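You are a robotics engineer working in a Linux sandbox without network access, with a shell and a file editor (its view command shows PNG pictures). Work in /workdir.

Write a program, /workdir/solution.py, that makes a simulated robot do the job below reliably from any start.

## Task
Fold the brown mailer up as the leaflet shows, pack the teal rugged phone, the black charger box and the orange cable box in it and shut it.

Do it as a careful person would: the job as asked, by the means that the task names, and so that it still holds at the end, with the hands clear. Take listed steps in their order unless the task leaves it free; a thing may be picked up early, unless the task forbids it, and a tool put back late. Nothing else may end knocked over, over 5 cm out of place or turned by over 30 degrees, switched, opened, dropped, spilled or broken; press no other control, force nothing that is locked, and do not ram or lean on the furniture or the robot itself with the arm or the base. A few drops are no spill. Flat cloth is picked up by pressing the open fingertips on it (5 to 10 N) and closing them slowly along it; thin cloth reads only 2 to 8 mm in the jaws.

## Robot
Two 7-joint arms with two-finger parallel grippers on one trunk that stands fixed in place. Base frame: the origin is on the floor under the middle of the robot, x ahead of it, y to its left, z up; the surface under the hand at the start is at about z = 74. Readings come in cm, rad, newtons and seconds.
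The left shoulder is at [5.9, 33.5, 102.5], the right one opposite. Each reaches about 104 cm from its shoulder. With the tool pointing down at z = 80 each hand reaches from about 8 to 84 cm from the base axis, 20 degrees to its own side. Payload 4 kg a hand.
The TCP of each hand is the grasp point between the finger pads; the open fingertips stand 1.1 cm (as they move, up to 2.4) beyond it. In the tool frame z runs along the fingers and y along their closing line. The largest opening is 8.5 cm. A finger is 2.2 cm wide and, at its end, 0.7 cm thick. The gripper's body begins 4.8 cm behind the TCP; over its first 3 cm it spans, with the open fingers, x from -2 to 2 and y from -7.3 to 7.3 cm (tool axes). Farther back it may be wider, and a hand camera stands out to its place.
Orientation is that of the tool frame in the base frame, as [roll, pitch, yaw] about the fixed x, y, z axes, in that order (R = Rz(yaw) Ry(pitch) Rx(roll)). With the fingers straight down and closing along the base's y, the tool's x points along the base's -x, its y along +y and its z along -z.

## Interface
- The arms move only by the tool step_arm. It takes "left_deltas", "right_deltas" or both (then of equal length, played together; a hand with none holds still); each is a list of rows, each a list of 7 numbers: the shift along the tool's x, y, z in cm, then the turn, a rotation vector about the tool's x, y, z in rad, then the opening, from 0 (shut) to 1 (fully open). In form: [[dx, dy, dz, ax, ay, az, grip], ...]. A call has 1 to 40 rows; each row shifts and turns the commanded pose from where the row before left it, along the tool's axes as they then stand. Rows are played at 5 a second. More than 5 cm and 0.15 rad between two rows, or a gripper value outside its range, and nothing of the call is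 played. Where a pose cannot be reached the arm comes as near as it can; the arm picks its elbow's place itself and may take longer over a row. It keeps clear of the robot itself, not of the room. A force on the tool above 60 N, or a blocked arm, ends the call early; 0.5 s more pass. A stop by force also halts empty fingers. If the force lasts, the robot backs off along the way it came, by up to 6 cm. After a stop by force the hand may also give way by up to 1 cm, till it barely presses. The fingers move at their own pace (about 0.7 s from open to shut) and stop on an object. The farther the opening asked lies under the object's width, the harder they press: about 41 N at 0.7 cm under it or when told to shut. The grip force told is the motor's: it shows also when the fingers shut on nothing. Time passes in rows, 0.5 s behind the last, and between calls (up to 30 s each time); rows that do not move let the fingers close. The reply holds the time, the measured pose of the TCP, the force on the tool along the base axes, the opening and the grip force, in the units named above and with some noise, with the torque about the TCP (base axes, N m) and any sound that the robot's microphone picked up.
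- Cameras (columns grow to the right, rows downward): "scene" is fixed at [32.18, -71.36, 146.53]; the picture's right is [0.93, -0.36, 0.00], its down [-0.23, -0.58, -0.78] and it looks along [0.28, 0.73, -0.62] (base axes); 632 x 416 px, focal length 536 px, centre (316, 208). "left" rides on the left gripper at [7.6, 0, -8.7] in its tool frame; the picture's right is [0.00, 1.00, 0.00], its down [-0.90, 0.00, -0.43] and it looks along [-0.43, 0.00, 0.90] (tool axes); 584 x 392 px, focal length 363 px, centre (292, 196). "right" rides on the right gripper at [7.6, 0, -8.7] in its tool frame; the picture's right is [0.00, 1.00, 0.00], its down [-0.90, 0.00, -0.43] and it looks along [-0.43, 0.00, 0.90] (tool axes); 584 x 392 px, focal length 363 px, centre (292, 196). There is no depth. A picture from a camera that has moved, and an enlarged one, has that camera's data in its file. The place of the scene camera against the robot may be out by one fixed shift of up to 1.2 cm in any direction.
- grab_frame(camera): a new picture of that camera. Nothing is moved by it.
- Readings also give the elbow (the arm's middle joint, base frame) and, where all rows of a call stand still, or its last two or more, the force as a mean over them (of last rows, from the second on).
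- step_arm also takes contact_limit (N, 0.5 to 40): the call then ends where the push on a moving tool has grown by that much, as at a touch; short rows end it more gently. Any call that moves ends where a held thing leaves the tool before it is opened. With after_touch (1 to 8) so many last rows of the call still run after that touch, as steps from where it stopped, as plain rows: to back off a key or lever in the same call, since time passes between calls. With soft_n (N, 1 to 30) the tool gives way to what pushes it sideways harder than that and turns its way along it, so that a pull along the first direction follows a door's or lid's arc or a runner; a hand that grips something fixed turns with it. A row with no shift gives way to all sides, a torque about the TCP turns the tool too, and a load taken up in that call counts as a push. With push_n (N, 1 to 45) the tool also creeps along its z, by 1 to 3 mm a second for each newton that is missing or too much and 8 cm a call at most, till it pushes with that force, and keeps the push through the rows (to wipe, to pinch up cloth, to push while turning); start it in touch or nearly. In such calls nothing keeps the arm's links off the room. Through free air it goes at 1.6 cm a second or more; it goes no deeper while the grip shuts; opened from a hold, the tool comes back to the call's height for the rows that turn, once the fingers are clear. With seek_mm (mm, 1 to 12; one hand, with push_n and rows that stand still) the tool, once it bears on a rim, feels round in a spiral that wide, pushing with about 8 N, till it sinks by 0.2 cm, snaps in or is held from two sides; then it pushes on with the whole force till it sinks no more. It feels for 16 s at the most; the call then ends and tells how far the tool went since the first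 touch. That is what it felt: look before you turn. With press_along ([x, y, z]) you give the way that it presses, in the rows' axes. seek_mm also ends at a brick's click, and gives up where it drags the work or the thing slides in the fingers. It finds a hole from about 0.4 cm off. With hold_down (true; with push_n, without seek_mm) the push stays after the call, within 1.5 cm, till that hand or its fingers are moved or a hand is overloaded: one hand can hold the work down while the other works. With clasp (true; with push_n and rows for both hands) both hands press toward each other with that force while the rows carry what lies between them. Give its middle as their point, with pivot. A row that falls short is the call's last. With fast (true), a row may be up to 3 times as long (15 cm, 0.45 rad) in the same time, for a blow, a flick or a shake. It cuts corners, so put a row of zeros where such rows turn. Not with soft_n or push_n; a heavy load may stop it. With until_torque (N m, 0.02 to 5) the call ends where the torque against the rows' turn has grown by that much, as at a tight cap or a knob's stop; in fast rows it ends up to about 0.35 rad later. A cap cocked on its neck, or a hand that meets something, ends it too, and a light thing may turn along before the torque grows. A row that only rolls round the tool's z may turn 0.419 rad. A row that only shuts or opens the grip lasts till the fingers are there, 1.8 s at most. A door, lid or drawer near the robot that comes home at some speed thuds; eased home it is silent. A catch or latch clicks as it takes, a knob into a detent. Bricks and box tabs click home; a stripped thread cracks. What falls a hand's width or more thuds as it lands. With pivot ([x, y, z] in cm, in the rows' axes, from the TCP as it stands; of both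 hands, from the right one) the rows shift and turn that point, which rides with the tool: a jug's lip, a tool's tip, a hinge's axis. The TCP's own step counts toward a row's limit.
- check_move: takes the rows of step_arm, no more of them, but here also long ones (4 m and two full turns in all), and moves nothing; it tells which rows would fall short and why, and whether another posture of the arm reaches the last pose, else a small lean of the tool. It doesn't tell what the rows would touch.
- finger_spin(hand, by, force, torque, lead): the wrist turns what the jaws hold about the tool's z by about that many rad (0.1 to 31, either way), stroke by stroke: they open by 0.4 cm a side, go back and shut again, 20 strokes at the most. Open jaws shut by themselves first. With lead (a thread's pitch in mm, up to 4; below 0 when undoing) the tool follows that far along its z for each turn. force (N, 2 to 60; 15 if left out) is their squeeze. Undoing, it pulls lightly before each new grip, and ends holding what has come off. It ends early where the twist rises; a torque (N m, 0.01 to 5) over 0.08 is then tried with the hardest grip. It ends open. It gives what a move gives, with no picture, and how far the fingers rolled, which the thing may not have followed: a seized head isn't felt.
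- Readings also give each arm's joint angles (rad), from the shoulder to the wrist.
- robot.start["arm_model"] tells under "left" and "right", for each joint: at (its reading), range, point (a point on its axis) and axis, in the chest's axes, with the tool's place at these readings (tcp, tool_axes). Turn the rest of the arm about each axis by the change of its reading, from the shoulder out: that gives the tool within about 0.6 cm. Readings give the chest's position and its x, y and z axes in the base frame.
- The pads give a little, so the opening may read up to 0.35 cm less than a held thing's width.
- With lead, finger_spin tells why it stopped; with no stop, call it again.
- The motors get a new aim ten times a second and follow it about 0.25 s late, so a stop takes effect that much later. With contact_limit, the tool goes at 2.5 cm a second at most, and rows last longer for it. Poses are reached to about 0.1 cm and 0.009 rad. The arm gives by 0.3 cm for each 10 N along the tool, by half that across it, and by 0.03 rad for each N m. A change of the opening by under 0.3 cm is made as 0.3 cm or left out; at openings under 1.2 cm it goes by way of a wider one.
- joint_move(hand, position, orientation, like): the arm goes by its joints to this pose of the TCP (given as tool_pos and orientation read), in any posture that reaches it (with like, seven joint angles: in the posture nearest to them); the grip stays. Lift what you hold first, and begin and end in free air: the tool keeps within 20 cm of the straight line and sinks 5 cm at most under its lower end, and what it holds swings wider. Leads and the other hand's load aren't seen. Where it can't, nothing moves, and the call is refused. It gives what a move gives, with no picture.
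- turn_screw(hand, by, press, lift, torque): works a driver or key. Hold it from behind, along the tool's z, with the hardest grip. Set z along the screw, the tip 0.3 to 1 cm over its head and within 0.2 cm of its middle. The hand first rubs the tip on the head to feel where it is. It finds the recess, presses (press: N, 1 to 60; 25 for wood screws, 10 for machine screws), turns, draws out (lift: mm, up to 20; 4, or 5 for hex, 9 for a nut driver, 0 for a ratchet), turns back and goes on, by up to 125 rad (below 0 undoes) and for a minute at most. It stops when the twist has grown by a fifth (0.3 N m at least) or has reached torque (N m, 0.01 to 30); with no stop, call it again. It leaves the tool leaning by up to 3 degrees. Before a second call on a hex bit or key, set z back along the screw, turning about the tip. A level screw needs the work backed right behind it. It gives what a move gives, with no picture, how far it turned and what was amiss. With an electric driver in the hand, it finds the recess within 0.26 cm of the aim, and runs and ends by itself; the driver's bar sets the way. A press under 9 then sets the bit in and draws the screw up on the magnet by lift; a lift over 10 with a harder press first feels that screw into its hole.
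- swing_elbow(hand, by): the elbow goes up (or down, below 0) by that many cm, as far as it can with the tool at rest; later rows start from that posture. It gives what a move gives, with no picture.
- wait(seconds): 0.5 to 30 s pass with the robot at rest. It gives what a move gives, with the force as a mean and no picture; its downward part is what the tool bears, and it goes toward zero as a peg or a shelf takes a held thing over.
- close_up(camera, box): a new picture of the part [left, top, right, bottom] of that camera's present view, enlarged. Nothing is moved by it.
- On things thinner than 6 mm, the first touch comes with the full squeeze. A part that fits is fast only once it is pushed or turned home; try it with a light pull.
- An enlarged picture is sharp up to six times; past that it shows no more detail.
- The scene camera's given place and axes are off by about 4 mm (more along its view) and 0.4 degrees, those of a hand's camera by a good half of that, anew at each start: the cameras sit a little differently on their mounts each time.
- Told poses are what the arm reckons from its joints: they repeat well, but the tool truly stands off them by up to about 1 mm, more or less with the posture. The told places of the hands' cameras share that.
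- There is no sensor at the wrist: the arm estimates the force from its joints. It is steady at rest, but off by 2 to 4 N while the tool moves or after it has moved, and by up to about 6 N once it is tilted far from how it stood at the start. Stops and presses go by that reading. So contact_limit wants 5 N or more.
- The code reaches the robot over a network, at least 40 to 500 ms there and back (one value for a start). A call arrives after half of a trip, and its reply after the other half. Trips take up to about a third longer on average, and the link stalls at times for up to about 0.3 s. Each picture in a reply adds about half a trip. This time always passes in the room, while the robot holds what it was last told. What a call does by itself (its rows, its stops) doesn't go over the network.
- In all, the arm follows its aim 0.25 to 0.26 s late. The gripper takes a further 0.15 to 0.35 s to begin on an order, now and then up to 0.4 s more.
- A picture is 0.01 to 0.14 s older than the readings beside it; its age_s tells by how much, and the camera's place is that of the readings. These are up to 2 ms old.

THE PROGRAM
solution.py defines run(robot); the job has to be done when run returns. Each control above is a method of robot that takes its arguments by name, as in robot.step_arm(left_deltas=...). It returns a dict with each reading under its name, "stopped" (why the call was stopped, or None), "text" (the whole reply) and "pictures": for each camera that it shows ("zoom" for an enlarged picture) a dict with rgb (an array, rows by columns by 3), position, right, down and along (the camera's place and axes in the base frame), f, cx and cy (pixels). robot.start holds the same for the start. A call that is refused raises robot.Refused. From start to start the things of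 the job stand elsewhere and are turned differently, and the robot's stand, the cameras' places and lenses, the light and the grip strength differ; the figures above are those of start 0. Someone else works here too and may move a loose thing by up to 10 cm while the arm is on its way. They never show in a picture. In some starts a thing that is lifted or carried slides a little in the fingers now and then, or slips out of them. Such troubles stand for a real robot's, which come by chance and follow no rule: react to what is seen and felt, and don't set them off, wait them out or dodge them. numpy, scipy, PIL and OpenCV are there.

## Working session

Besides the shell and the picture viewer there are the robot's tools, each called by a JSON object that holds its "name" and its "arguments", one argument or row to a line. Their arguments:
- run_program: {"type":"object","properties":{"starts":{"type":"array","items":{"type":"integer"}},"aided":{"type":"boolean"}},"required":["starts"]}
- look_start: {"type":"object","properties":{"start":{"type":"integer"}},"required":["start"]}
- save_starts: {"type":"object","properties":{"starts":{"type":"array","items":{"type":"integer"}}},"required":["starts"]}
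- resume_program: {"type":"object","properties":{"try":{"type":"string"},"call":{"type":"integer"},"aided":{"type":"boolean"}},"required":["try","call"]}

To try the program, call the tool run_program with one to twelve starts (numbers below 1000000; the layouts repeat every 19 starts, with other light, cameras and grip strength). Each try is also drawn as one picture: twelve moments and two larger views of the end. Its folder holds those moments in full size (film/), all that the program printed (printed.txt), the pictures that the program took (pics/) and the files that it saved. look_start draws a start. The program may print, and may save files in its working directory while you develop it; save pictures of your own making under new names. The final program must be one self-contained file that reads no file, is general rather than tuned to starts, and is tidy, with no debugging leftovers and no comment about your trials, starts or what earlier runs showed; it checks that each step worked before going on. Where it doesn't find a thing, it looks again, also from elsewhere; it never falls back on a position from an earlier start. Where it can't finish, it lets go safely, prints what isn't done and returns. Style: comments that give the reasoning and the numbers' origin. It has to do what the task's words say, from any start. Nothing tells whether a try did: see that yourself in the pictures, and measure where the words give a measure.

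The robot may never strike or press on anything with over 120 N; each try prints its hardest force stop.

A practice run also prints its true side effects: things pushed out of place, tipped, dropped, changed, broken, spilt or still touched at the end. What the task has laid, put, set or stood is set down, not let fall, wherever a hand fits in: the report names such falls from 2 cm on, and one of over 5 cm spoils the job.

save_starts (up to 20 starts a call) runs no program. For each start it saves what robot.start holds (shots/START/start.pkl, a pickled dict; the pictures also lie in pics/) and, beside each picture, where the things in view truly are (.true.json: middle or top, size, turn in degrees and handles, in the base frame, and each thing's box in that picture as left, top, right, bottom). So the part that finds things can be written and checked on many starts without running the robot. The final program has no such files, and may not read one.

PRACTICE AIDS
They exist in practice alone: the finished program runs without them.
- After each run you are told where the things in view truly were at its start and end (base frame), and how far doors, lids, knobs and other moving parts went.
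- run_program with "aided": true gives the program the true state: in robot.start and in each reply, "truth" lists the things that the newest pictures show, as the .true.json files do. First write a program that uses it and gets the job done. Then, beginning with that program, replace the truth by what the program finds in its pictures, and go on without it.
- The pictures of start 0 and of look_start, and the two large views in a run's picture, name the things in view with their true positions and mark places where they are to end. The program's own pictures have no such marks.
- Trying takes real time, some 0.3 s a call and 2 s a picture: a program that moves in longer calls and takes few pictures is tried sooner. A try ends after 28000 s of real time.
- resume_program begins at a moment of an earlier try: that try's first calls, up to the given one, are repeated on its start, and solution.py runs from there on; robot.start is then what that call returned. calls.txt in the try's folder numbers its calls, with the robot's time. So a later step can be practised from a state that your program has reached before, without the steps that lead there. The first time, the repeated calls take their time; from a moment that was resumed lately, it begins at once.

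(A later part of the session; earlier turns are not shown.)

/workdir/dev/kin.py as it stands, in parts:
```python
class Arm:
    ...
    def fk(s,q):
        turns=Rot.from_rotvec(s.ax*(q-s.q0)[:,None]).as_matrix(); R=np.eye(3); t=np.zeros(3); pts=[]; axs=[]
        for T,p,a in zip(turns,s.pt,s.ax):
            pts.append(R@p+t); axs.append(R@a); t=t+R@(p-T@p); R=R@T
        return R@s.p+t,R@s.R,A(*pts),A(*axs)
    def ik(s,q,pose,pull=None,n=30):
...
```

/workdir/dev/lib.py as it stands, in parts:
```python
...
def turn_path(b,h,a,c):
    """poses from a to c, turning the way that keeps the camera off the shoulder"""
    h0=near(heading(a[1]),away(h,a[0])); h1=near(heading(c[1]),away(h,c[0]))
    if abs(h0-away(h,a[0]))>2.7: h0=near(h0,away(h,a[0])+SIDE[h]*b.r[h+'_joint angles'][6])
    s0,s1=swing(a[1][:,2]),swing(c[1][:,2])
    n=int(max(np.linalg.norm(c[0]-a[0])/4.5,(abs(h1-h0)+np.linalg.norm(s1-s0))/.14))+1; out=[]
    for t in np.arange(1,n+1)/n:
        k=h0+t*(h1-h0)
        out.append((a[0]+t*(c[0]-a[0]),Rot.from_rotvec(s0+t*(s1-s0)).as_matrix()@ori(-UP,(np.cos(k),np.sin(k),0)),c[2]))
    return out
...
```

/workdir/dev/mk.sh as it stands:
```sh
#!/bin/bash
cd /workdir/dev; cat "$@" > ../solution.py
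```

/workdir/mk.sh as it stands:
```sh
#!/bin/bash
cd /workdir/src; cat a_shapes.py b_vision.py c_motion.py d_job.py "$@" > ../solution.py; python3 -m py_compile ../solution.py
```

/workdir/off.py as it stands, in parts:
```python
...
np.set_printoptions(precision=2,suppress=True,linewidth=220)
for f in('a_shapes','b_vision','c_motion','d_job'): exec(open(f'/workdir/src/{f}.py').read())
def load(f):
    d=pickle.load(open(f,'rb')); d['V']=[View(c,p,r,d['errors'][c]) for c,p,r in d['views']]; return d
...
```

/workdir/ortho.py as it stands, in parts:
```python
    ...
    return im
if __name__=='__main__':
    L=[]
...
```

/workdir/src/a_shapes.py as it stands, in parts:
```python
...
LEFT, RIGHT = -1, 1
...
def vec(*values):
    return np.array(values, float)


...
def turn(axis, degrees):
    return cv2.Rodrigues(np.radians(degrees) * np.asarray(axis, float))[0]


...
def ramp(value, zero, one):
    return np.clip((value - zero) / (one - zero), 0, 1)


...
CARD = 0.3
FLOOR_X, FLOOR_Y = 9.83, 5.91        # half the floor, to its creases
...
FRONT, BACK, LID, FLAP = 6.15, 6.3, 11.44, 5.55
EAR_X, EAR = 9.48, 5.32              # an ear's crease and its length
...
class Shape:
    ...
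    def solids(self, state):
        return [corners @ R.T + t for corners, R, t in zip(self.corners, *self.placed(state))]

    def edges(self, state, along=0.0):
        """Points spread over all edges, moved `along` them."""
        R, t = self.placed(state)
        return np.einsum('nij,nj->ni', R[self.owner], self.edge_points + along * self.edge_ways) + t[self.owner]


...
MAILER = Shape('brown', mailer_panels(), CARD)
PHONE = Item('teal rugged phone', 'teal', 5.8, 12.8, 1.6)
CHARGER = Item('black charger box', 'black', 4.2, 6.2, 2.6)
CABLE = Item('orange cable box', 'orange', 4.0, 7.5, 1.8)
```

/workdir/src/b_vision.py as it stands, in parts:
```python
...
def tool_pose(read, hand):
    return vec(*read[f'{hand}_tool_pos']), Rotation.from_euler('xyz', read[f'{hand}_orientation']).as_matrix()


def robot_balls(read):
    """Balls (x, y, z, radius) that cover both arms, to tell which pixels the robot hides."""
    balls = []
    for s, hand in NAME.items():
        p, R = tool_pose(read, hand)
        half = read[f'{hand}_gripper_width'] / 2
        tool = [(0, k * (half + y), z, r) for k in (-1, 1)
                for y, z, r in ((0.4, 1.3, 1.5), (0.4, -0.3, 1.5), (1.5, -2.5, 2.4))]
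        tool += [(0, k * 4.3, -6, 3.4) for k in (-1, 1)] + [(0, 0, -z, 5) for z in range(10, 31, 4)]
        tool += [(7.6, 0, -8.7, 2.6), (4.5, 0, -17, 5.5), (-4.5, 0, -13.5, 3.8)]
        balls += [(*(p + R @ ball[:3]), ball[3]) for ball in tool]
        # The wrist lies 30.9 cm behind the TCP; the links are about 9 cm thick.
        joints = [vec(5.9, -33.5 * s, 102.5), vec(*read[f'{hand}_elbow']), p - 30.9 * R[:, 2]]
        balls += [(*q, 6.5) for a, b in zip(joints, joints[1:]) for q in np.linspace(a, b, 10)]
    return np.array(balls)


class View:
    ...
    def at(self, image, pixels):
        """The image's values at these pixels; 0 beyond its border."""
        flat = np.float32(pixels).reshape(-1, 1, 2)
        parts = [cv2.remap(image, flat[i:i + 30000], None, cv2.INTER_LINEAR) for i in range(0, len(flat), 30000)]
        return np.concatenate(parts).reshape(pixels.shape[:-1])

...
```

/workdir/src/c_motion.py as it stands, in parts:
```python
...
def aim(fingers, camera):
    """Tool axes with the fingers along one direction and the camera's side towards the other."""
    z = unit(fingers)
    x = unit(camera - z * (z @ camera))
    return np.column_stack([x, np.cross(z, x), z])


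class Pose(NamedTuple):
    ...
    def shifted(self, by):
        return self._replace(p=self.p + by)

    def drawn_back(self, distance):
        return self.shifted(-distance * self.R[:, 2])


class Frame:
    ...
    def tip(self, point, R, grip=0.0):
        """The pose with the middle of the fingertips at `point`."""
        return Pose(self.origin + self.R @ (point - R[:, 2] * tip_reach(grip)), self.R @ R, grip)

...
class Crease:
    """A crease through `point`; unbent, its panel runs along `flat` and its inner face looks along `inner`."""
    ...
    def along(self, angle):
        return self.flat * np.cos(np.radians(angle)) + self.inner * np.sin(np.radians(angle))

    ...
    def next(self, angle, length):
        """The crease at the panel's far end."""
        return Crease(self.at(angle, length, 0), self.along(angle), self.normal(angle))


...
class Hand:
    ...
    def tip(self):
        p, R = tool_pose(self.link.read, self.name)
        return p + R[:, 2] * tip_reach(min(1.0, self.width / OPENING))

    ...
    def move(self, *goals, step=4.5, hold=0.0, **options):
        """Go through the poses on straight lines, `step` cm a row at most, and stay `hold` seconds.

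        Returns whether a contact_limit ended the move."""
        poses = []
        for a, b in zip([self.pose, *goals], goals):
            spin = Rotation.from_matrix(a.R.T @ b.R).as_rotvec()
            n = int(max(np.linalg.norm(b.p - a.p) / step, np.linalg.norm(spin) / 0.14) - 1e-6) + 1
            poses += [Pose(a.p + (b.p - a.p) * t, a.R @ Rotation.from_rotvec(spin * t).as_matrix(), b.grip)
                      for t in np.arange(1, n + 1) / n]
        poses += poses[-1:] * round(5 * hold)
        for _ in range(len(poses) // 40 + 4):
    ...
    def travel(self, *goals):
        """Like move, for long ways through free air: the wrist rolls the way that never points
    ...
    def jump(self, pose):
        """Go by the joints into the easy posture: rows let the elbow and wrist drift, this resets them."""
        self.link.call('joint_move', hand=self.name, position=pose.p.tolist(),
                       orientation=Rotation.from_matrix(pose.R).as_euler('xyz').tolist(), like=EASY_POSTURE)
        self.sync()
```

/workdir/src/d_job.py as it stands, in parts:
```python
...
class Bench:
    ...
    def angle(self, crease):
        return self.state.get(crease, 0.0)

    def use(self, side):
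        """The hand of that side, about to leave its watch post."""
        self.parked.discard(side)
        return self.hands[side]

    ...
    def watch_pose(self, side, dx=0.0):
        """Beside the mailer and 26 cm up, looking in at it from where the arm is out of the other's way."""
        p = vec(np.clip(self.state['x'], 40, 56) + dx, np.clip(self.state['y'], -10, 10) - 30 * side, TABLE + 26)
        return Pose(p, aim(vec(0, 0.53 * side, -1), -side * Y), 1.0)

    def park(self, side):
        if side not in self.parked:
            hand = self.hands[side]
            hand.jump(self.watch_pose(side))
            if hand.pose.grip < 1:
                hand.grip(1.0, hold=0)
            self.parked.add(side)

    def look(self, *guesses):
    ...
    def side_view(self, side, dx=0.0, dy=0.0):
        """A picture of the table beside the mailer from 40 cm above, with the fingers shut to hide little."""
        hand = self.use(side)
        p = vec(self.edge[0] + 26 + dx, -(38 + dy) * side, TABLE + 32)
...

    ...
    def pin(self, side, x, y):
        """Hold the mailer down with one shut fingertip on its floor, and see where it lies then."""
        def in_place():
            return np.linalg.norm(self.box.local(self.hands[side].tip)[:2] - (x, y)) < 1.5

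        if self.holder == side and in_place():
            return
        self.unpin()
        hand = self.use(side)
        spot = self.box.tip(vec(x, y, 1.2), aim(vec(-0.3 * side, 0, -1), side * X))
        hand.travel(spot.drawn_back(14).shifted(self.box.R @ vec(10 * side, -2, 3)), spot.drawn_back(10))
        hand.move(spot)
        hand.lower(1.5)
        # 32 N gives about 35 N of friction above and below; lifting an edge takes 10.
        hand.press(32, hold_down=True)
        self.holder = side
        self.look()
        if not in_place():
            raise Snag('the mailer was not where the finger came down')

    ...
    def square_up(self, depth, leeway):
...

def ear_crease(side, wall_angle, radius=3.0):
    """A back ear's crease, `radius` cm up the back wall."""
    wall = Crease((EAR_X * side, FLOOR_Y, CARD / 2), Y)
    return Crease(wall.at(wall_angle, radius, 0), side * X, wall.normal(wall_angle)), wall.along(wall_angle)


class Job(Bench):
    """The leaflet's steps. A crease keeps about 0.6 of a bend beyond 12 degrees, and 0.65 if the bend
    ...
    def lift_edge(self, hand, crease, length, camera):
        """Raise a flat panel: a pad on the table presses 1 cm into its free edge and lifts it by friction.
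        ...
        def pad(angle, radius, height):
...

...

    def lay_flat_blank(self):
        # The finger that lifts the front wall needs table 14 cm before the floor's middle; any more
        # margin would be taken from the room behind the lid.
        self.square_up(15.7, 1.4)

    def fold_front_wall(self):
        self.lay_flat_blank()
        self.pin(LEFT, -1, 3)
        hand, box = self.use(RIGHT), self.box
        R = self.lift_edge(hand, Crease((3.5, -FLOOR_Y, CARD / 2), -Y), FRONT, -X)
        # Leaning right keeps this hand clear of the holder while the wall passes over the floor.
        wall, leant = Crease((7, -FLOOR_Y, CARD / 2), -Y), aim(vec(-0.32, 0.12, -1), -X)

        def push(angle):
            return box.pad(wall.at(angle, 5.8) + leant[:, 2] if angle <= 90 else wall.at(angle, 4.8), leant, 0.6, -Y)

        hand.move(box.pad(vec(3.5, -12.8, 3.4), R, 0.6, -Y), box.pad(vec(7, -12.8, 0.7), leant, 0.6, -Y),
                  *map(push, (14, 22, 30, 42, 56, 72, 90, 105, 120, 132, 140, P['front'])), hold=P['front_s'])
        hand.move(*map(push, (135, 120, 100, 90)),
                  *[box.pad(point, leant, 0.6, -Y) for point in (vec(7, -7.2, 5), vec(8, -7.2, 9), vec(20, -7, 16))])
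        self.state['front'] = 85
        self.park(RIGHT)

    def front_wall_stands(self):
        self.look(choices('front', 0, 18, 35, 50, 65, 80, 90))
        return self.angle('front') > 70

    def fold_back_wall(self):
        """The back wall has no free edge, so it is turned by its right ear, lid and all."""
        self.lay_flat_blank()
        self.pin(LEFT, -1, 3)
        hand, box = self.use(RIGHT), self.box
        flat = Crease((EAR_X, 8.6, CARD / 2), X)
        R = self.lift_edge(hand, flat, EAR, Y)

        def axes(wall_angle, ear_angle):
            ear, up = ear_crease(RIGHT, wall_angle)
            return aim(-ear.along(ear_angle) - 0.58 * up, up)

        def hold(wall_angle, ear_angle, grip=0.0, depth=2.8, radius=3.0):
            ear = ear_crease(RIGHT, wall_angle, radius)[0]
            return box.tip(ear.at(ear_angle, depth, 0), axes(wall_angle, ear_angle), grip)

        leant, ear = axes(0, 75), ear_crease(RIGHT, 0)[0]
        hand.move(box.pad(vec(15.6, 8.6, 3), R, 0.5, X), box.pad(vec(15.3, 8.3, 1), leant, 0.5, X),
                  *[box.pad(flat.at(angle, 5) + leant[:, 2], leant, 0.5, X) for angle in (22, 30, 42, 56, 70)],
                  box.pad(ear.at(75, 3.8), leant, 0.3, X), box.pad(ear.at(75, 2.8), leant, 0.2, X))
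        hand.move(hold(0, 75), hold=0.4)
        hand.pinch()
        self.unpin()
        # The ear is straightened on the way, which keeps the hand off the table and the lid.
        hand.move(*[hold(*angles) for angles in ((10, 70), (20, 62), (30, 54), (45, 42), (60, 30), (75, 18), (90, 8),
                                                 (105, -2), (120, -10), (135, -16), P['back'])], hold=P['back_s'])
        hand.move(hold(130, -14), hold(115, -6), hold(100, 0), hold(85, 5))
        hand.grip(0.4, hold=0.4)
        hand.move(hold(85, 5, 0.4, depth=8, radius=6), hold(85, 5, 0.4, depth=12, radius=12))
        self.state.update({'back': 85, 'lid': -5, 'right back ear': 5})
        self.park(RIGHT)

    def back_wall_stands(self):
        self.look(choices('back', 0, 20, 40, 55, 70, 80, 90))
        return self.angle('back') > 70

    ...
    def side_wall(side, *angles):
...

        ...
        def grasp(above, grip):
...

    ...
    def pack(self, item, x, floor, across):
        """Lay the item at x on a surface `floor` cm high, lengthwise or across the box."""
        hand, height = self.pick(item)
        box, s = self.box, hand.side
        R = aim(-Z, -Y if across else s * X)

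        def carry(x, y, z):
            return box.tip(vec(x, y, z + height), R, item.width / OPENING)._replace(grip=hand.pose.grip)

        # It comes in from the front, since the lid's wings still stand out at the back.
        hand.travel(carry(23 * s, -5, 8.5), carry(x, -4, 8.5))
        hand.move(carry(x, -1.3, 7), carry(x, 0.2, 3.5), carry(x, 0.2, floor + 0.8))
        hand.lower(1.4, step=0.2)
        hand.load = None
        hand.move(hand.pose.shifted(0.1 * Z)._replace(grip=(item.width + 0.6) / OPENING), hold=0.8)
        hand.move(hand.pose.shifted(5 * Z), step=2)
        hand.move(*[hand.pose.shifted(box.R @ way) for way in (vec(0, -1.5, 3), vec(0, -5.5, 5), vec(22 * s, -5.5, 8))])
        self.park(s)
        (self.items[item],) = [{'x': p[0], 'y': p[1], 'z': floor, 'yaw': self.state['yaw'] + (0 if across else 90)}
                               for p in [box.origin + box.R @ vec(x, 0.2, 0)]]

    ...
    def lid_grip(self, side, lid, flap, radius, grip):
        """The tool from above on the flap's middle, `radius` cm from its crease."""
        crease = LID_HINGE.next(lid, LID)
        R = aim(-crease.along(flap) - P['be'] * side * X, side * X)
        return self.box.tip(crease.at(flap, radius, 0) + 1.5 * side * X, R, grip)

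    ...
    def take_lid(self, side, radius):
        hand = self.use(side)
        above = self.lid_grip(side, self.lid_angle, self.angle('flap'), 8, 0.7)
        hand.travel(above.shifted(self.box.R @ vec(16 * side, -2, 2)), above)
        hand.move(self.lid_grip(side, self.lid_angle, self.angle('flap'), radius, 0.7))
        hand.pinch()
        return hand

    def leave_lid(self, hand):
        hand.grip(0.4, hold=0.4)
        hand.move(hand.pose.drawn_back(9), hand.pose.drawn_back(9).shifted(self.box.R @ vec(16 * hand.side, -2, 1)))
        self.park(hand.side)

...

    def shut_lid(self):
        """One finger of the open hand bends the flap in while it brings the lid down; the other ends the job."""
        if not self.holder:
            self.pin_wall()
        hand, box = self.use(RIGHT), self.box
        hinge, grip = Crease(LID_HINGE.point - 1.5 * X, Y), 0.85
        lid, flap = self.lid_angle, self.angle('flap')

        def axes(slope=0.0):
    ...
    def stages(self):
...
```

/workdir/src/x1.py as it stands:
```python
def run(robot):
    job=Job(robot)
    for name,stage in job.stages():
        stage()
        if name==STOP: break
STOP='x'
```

```bash
cd /workdir; cp dry.py dev/dry_old.py; cat > dry.py <<'E'
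"""kinematic dry run of src/: joint margins, hand-hand and hand-mailer clearance.  dry.py x y yaw edge"""
import sys,pickle,numpy as np
from scipy.spatial import cKDTree
from scipy.spatial.transform import Rotation as Rot
A=lambda *v: np.array(v,float)
exec(open('dev/kin.py').read())
for f in('a_shapes','b_vision','c_motion','d_job'): exec(compile(open(f'/workdir/src/{f}.py').read(),f,'exec'))
reach=tip_reach
def box(x0,x1,y0,y1,z0,z1,st=1.0):
    f=lambda a,b:np.linspace(a,b,max(2,int(abs(b-a)/st)+2)); return np.stack(np.meshgrid(f(x0,x1),f(y0,y1),f(z0,z1)),-1).reshape(-1,3)
_c={}
def cloud(g):
    g=round(g,1)
    if g in _c: return _c[g]
    t=reach(g); w=g*4.25; P=[]
    for s in(-1,1):
        P+=[box(-1.1,1.1,s*w,s*(w+.75),t-3.75,t),box(-1.95,1.95,s*w,s*(w+3.1),t-5.6,t-4.6),box(-1.95,1.95,0,s*(6+1.3*g),-7.5,-5.0)]
    a=np.linspace(0,6.28,20)
    for z in np.arange(-31,-6.5,1.5): r=3.75 if z>-11 else 4.6; P.append(np.c_[r*np.cos(a),r*np.sin(a),z+0*a])
    P+=[box(6.2,9,-1.4,1.4,-10.2,-7.2),box(4,8.5,-4.5,4.5,-20,-14,1.5),box(-6.5,-4,-2.5,2.5,-16,-11,1.5)]
    _c[g]=np.vstack(P); return _c[g]
def stack():
    f=sys._getframe(2); o=[]
    while f: o.append(f'{f.f_code.co_name}:{f.f_lineno}' if f.f_code.co_filename=='d_job' else f.f_code.co_name); f=f.f_back
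    return o
def where(): return [n for n in stack() if ':' in n and 'lambda' not in n and 'step' not in n][:2]
class Fake:
    class Refused(Exception): pass
    def __init__(s):
        s.start=pickle.load(open('shots/16/start.pkl','rb')); s.n=0; s.t=0; s.job=None; s.w={}
        s.arm={h:Arm(s.start,h) for h in('left','right')}; s.q={h:s.arm[h].q0.copy() for h in s.arm}
        s.P={h:[np.array(s.start[h+'_tool_pos']),Rot.from_euler('xyz',s.start[h+'_orientation']).as_matrix(),1.] for h in('left','right')}
    def pts(s,h): p,R,g=s.P[h]; return p+cloud(g)@R.T
    def card(s):
        S=MAILER.solids(s.job.state); w=np.random.RandomState(0).dirichlet([.3]*4,150)
        return cKDTree(np.vstack([MAILER.edges(s.job.state)]+[w@x[[0,1,2,len(x)//2-1]] for x in S]))
    def reply(s,stopped=None,heard=''):
        r=dict(s.start); r.update(text='',stopped=stopped,t=s.t,heard=heard)
        for h,(p,R,g) in s.P.items(): r[h+'_tool_pos']=list(p); r[h+'_orientation']=list(Rot.from_matrix(R).as_euler('xyz')); r[h+'_gripper_width']=max(.36,g*8.5+(1 if any(n.startswith(('pick','pack')) for n in stack()) and g*8.5<5 else 0)); r[h+'_mean force']=[0,0,0]; r[h+'_joint angles']=list(np.round(s.q[h],2))
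        return r
    def step_arm(s,left_deltas=None,right_deltas=None,**k):
        s.n+=1; D={h:d for h,d in(('left',left_deltas),('right',right_deltas)) if d}; dm=99; low=99; st=None; err=0; mar={h:(9,0) for h in D}; am=99; jump=0; el=999; cm=99
        free='travel' in stack(); card=s.card() if free else None
        for i in range(len(next(iter(D.values())))):
            s.t+=.2
            for h,d in D.items():
                p,R,g=s.P[h]; row=np.array(d[i]); assert np.linalg.norm(row[:3])<5 and np.linalg.norm(row[3:6])<.15,(row,where())
                s.P[h]=[p+R@row[:3],R@Rot.from_rotvec(row[3:6]).as_matrix(),row[6]]; p,R,g=s.P[h]
                q,e=s.arm[h].ik(s.q[h],(p,R)); jump=max(jump,abs(q-s.q[h]).max()); s.q[h]=q; err=max(err,e); m=np.minimum(q-s.arm[h].lo,s.arm[h].hi-q); mar[h]=min(mar[h],(m.min(),m.argmin()+1))
                low=min(low,s.pts(h)[np.abs(cloud(g)[:,2]-reach(g))>4,2].min()-74)
                if free: cm=min(cm,card.query(s.pts(h),distance_upper_bound=4)[0].min())
                if 'contact_limit' in k and (s.pts(h)[:,2].min()<74.05 or 'lower' in stack() and i>=(11 if any('shut_lid' in n for n in stack()) else 3)): st='touch'
            dm=min(dm,cKDTree(s.pts('left')).query(s.pts('right'),distance_upper_bound=8)[0].min())
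            am=min(am,s.gap()); el=min(el,*[s.arm[h].fk(s.q[h])[2][3:6,2].min() for h in D])
            if st: break
        s.t+=.8; bad=[]
        if dm<2.5: bad.append(f'hands {dm:.1f}')
        if cm<2: bad.append(f'card {cm:.1f}')
        if low<1.2: bad.append(f'low {low:.1f}')
        if err>3e-3: bad.append(f'SHORT {err:.3f}')
        if am<12: bad.append(f'arms {am:.1f}')
        if el<87: bad.append(f'elbow {el:.0f}')
        if jump>.6: bad.append(f'jump {jump:.1f}')
        for h,(a,c) in mar.items():
            if a<.1: bad.append(f'{h} j{c} {a:.2f}')
        if bad: print(f'  call {s.n} {where()}: {bad}')
        return s.reply(st,'click' if k.get('push_n')==12 else '')
    def gap(s):
        P=[]
        for h in s.arm:
            p,R,pts,_=s.arm[h].fk(s.q[h]); k=[pts[1],pts[3],pts[5],p-R[:,2]*14]; P.append(np.vstack([np.linspace(a,c,12) for a,c in zip(k,k[1:])]))
        return cKDTree(P[0]).query(P[1])[0].min()
    def joint_move(s,hand,position,orientation,like):
        s.n+=1; h=hand; R=Rot.from_euler('xyz',orientation).as_matrix(); q=A(*like); p,R0,_,_=s.arm[h].fk(q); g=s.P[h][2]
        q=min((s.arm[h].ik(A(*like[:6],j7),(A(*position),R),pull=A(*like)) for j7 in(-2.5,-1.2,0,1.2,2.5)),key=lambda r:(r[1]>3e-3,np.linalg.norm(r[0]-like))); q,e=q
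        q0=s.q[h]; p0=s.P[h][0]; dev=0; sink=0; am=99; cm=99; card=s.card(); dm=99
        for t in np.linspace(0,1,21):
            s.q[h]=q0+t*(q-q0); p,Rt=s.arm[h].fk(s.q[h])[:2]; s.P[h]=[p,Rt,g]; dev=max(dev,np.linalg.norm(p-np.linspace(p0,position,30),axis=1).min()); sink=max(sink,min(p0[2],position[2])-p[2]); am=min(am,s.gap())
            cm=min(cm,card.query(s.pts(h),distance_upper_bound=5)[0].min()); dm=min(dm,cKDTree(s.pts('left')).query(s.pts('right'),distance_upper_bound=8)[0].min())
        s.P[h][:2]=A(*position),R; s.t+=1+2.5*abs(q-q0).max()
        if dev>12 or sink>3 or am<12 or e>3e-3 or cm<3 or dm<3: print(f'  call {s.n} joint_move {h} {where()} dev {dev:.0f} sink {sink:.0f} arms {am:.0f} card {cm:.1f} hands {dm:.1f} e {e:.3f} from {q0.round(1)}')
        return s.reply()
def dry(x,y,yaw,edge,items=((57,30,20),(50,-34,70),(65,-35,130))):
    f=Fake(); job=f.job=Job(f); IT=dict(zip((PHONE,CHARGER,CABLE),[dict(zip(('x','y','yaw'),i)) for i in items]))
    def survey():
        for s,h in job.hands.items(): h.jump(job.watch_pose(s,3))
        job.state.update(x=x,y=y,yaw=yaw); job.edge=(edge,0); job.items=dict(IT)
        for s in job.hands: job.side_view(s)
        for s in job.hands: job.park(s)
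    def look(*a): f.t+=2.5
    job.survey=survey; job.look=look; job.view=job.close_view=lambda *a:None; job.spot_item=lambda v,i,*a,**k:IT[i]
    globals()['fit']=lambda v,s,st,*a,**k:(st,1)
    for name,stage in job.stages(): stage()
    print('time',round(f.t),'calls',f.n)
if __name__=='__main__': dry(*map(float,sys.argv[1:5]))
E
(python3 dry.py 60 0 133 30.5 > /tmp/d1 2>&1 & python3 dry.py 33 -10 -89 20.5 > /tmp/d2 2>&1 & python3 dry.py 48 2 -109 35.5 >/tmp/d3 2>&1; wait); tail -n 40 /tmp/d1 /tmp/d2 /tmp/d3; nproc
```

```text
==> /tmp/d1 <==
  call 25 ['lift_edge:283', 'fold_front_wall:297']: ['hands 2.2']
  call 26 ['fold_front_wall:304']: ['hands 0.2']
  call 27 ['fold_front_wall:304']: ['hands 0.2']
  call 28 ['fold_front_wall:306']: ['hands 0.8']
  call 29 joint_move right ['park:57', 'fold_front_wall:309'] dev 24 sink 0 arms 34 card 99.0 hands 99.0 e 0.000 from [ 0.3  0.2  0.4  2.1  2.5 -0.8 -1. ]
  call 85 ['fold_side_wall:403', 'fold_side:632']: ['hands 2.0']
  call 204 ['bend_flap:567']: ['jump 0.6']
  call 205 ['bend_flap:568']: ['jump 0.9']
time 627 calls 226

==> /tmp/d2 <==
  call 25 ['lift_edge:283', 'fold_front_wall:297']: ['hands 2.2']
  call 26 ['fold_front_wall:304']: ['hands 0.2', 'SHORT 0.048', 'jump 0.7', 'right j4 0.00']
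  call 27 ['fold_front_wall:304']: ['hands 0.2']
  call 28 ['fold_front_wall:306']: ['hands 0.8']
  call 29 joint_move right ['park:57', 'fold_front_wall:309'] dev 21 sink 0 arms 34 card 99.0 hands 99.0 e 0.000 from [ 0.4  0.   0.3  2.4  2.6 -0.7 -1.3]
  call 93 ['fold_side_wall:403', 'fold_side:632']: ['hands 2.0']
  call 212 ['bend_flap:567']: ['jump 0.6']
  call 213 ['bend_flap:568']: ['jump 0.9']
time 636 calls 234

==> /tmp/d3 <==
  call 25 ['lift_edge:283', 'fold_front_wall:297']: ['hands 2.2']
  call 26 ['fold_front_wall:304']: ['hands 0.2']
  call 27 ['fold_front_wall:304']: ['hands 0.2']
  call 28 ['fold_front_wall:306']: ['hands 0.8']
  call 85 ['fold_side_wall:403', 'fold_side:632']: ['hands 2.0']
  call 205 ['bend_flap:568']: ['jump 0.7']
time 616 calls 226
2
```

```bash
cd /workdir; python3 - <<'E'
p='src/d_job.py'; s=open(p).read()
def rep(a,b):
    global s
    assert s.count(a)==1,(a,s.count(a)); s=s.replace(a,b)
rep("""            hand.jump(self.watch_pose(side))
            if hand.pose.grip < 1:""","""            try:
                hand.jump(self.watch_pose(side))
            except Snag:
                hand.travel(self.watch_pose(side))
            if hand.pose.grip < 1:""")
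rep("aim(vec(-0.3 * side, 0, -1), side * X))\n        hand.travel(spot","aim(vec(-0.38 * side, 0, -1), side * X))\n        hand.travel(spot")
a=s.index("    def lay_flat_blank"); b=s.index("    def front_wall_stands")
s=s[:a]+'''    def pin_flat_blank(self):
        """Returns the working hand: the one whose shoulder is farther off, as a near wrist has no room."""
        # The finger that lifts the front wall needs table 14 cm before the floor's middle; any more
        # margin would be taken from the room behind the lid.
        self.square_up(16, 1.5)
        side = -self.holder if self.holder else RIGHT if self.state['y'] > -1 else LEFT
        self.pin(-side, -2 * side, 3)
        return self.use(side)

    def fold_front_wall(self):
        hand = self.pin_flat_blank()
        box, s = self.box, hand.side
        # The lift pushes nearly in line with the holder, so that the blank doesn't turn.
        R = self.lift_edge(hand, Crease((3 * s, -FLOOR_Y, CARD / 2), -Y), FRONT, -s * X)
        # Leaning outward keeps this hand clear of the holder while the wall passes over the floor.
        wall, leant = Crease((7.5 * s, -FLOOR_Y, CARD / 2), -Y), aim(vec(-0.22 * s, 0.08, -1), -s * X)

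        def push(angle):
            return box.pad(wall.at(angle, 5.8) + leant[:, 2] if angle <= 90 else wall.at(angle, 4.8), leant, 0.6, -Y)

        hand.move(box.pad(vec(3 * s, -12.8, 3.4), R, 0.6, -Y), box.pad(vec(7.5 * s, -12.8, 0.7), leant, 0.6, -Y),
                  *map(push, (14, 22, 30, 42, 56, 72, 90, 105, 120, 132, 140, P['front'])), hold=P['front_s'])
        hand.move(*map(push, (135, 120, 100, 90)),
                  *[box.pad(vec(x * s, -7.2, z), leant, 0.6, -Y) for x, z in ((7.5, 5), (8.5, 9))])
        hand.move(box.tip(vec(20 * s, 2, 20), leant, 0.6))
        self.state['front'] = 85
        self.park(s)

'''+s[b:]
a=s.index("    def fold_back_wall"); b=s.index("    def back_wall_stands")
t=s[a:b]
t=t.replace("its right ear","an ear").replace("""        self.lay_flat_blank()
        self.pin(LEFT, -1, 3)
        hand, box = self.use(RIGHT), self.box
        flat = Crease((EAR_X, 8.6, CARD / 2), X)
""","""        hand = self.pin_flat_blank()
        box, s, out = self.box, hand.side, hand.side * X
        flat = Crease((EAR_X * s, 8.6, CARD / 2), out)
""").replace("ear_crease(RIGHT","ear_crease(s").replace("vec(15.6,","vec(15.6 * s,").replace("vec(15.3,","vec(15.3 * s,")
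t=t.replace("0.5, X)","0.5, out)").replace("0.3, X)","0.3, out)").replace("0.2, X)","0.2, out)").replace("'right back ear'","f'{hand.name} back ear'").replace("self.park(RIGHT)","self.park(s)")
s=s[:a]+t+s[b:]
rep("be=0.25","be=0.1")
open(p,'w').write(s)
E
(python3 dry.py 46 -1 -90 30.5 > /tmp/d1 2>&1 & python3 dry.py 36 0 -89 20.5 > /tmp/d2 2>&1 ; python3 dry.py 36 -3 -90 20 >/tmp/d3 2>&1; wait); tail -n 40 /tmp/d1 /tmp/d2 /tmp/d3
```

```text
==> /tmp/d1 <==
  call 18 ['fold_front_wall:311']: ['hands 1.4']
  call 19 ['fold_front_wall:311']: ['hands 1.6']
  call 20 ['fold_front_wall:313']: ['hands 1.4']
  call 197 ['bend_flap:574']: ['jump 0.7', 'right j7 0.00']
  call 198 ['bend_flap:575']: ['right j7 0.01']
time 600 calls 219

==> /tmp/d2 <==
  call 18 ['fold_front_wall:311']: ['hands 1.4', 'jump 0.8', 'right j4 0.06']
  call 19 ['fold_front_wall:311']: ['hands 1.6']
  call 20 ['fold_front_wall:313']: ['hands 1.4']
  call 22 joint_move right ['park:58', 'fold_front_wall:317'] dev 27 sink 0 arms 36 card 99.0 hands 99.0 e 0.000 from [ 0.9  0.1  0.8  2.1  2.8 -0.9 -1.4]
  call 205 ['bend_flap:574']: ['jump 0.8', 'right j7 0.00']
  call 206 ['bend_flap:575']: ['right j7 0.00']
time 620 calls 227

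==> /tmp/d3 <==
  call 18 ['fold_front_wall:311']: ['hands 1.4', 'jump 0.6']
  call 19 ['fold_front_wall:311']: ['hands 1.6']
  call 20 ['fold_front_wall:313']: ['hands 1.4']
  call 205 ['bend_flap:574']: ['jump 0.8', 'right j7 0.00']
  call 206 ['bend_flap:575']: ['right j7 0.00']
time 617 calls 227
```

```bash
cd /workdir; python3 - <<'E'
p='src/d_job.py'; s=open(p).read()
a=s.index("        # Leaning outward keeps this hand"); b=s.index("        self.state['front'] = 85")
s=s[:a]+'''        wall = Crease((7.5 * s, -FLOOR_Y, CARD / 2), -Y)

        def push(angle):
            # Leaning outward keeps this hand clear of the holder while the wall passes over the floor.
            leant = aim(vec(-0.1 - 0.3 * ramp(angle, 40, 130), 0.1 * s, -s) * (s, s, s), -s * X)
            return box.pad(wall.at(angle, 5.8) + leant[:, 2] if angle <= 90 else wall.at(angle, 4.8), leant, 0.6, -Y)

        hand.move(box.pad(vec(3 * s, -12.8, 3.4), R, 0.6, -Y), box.pad(vec(7.5 * s, -12.8, 0.7), R, 0.6, -Y),
                  *map(push, (14, 22, 30, 42, 56, 72, 90, 105, 120, 132, 140, P['front'])), hold=P['front_s'])
        hand.move(*map(push, (135, 120, 100, 90)),
                  *[push(90).shifted(box.R @ vec(x * s, y, z)) for x, y, z in ((0, -1, 0), (1, -1, 4), (12, 9, 15))])
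'''.replace("vec(-0.1 - 0.3 * ramp(angle, 40, 130), 0.1 * s, -s) * (s, s, s)","vec(-s * (0.1 + 0.3 * ramp(angle, 40, 130)), 0.1, -1)")+s[b:]
open(p,'w').write(s)
E
cat > /tmp/t.py <<'E'
__name__='x'; exec(open('dry.py').read())
def only(fn,x,y,**st):
    f=Fake(); job=f.job=Job(f); job.state.update(x=x,y=y,yaw=-90,**st); job.look=lambda *a:None; job.edge=(x-16,0)
    for s in job.hands: job.park(s)
    fn(job)
BOX={'front':90,'back':89,'lid':-8,'left wing':90,'right wing':90,**Job.side_wall(-1,90,90,90),**Job.side_wall(1,90,90,90)}
if sys.argv[1]=='f':
  for x,y in((36,0),(36,-2),(46,0),(52,6)): print(x,y); only(Job.fold_front_wall,x,y)
else:
  for be in(-.15,0,.2,.35,.5,.7):
    P['be']=be
    for x,y in((47,-6),(47,0),(47,6),(50,0)): print(be,x,y); only(Job.bend_flap,x,y,**BOX)
E
python3 /tmp/t.py f > /tmp/d1 & python3 /tmp/t.py b | tr -d '\n' | sed 's/\(-\?0[.0-9]* [45][07] \)/\n\1/g; s/call [0-9]* \[.bend_flap//g'; wait; echo; cat /tmp/d1
```

```text
-0.15 47 -6  :574']: ['SHORT 0.014', 'right j7 0.00']  :575']: ['right j7 0.09']
-0.15 47 0  call 7 ['take_lid:525', 'bend_flap:573']: ['right j6 0.05']  :574']: ['SHORT 0.010', 'right j7 0.00']  call 14 joint_move right ['park:58', 'leave_lid:533'] dev 5 sink 3 arms 39 card 99.0 hands 99.0 e 0.000 from [ 1.2  0.2  0.6  1.8  0.4  0.9 -2.4]
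-0.15 47 6  call 7 ['take_lid:525', 'bend_flap:573']: ['SHORT 0.348', 'right j4 0.00']  call 8 ['take_lid:526', 'bend_flap:573']: ['SHORT 0.128', 'right j4 0.00']  :574']: ['right j7 0.00']  call 14 joint_move right ['park:58', 'leave_lid:533'] dev 5 sink 4 arms 39 card 99.0 hands 99.0 e 0.000 from [ 1.3  0.3  0.6  1.7  0.3  1.  -2.4]
-0.15 50 0  call 7 ['take_lid:525', 'bend_flap:573']: ['SHORT 0.228', 'right j4 0.00']  call 8 ['take_lid:526', 'bend_flap:573']: ['right j6 0.02']  :574']: ['right j7 0.00']  call 14 joint_move right ['park:58', 'leave_lid:533'] dev 5 sink 3 arms 39 card 99.0 hands 99.0 e 0.000 from [ 1.   0.2  0.5  1.8  0.3  0.9 -2.3]
0 47 -6  :574']: ['SHORT 0.005', 'jump 0.7', 'right j7 0.00']  :575']: ['right j7 0.02']
0 47 0  :574']: ['SHORT 0.004', 'right j7 0.00']  :575']: ['right j7 0.07']
0 47 6  call 7 ['take_lid:525', 'bend_flap:573']: ['right j6 0.06']  :574']: ['SHORT 0.004', 'right j7 0.00']
0 50 0  :574']: ['jump 0.6', 'right j7 0.00']  :575']: ['right j7 0.07']
0.2 47 -6  :574']: ['jump 0.7', 'right j7 0.03']  :575']: ['jump 0.9', 'right j7 0.00']
0.2 47 0  :574']: ['jump 0.7', 'right j7 0.00']  :575']: ['jump 0.7', 'right j7 0.00']
0.2 47 6  :574']: ['right j7 0.00']  :575']: ['right j7 0.00']
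0.2 50 0  :574']: ['jump 0.6', 'right j7 0.00']  :575']: ['jump 0.6', 'right j7 0.00']
0.35 47 -6  :574']: ['right j4 0.08']
0.35 47 0  :575']: ['jump 0.7']
0.35 47 6  :575']: ['jump 0.7', 'right j7 0.08']
0.35 50 0  :575']: ['jump 0.6']
0.5 47 -6  :574']: ['right j4 0.08']
0.5 47 
00.5 47 6
0.5 50 
00.7 47 -6
0.7 47 
00.7 47 6
0.7 50 0
36 0
36 -2
46 0
52 6
```

```bash
cd /workdir; python3 - <<'E'
p='src/d_job.py'; s=open(p).read()
s=s.replace("R = aim(-crease.along(flap) - P['be'] * side * X, side * X)","# The deep grip needs the flap's room between the fingers; the shallow one leans to spare the wrist.\n        R = aim(-crease.along(flap) - (0.3 if radius < 0 else 0.55) * side * X, side * X)")
s=s.replace("""        above = self.lid_grip(side, self.lid_angle, self.angle('flap'), 8, 0.7)
        hand.travel(above.shifted(self.box.R @ vec(16 * side, -2, 2)), above)
        hand.move(self.lid_grip(side, self.lid_angle, self.angle('flap'), radius, 0.7))
""","""        grasp = self.lid_grip(side, self.lid_angle, self.angle('flap'), radius, 0.7)
        above = grasp.drawn_back(9 - radius)
        hand.travel(above.shifted(self.box.R @ vec(10 * side, -2, 0)), above)
        hand.move(grasp)
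""")
s=s.replace("hand.pose.drawn_back(9).shifted(self.box.R @ vec(16 * hand.side, -2, 1))","hand.pose.drawn_back(9).shifted(self.box.R @ vec(12 * hand.side, -2, 0))")
s=s.replace(" be=0.1,","")
open(p,'w').write(s)
E
python3 dry.py 46 -1 -90 30.5; ./mk.sh x1.py dbg.py
```

```text
time 596 calls 218
```

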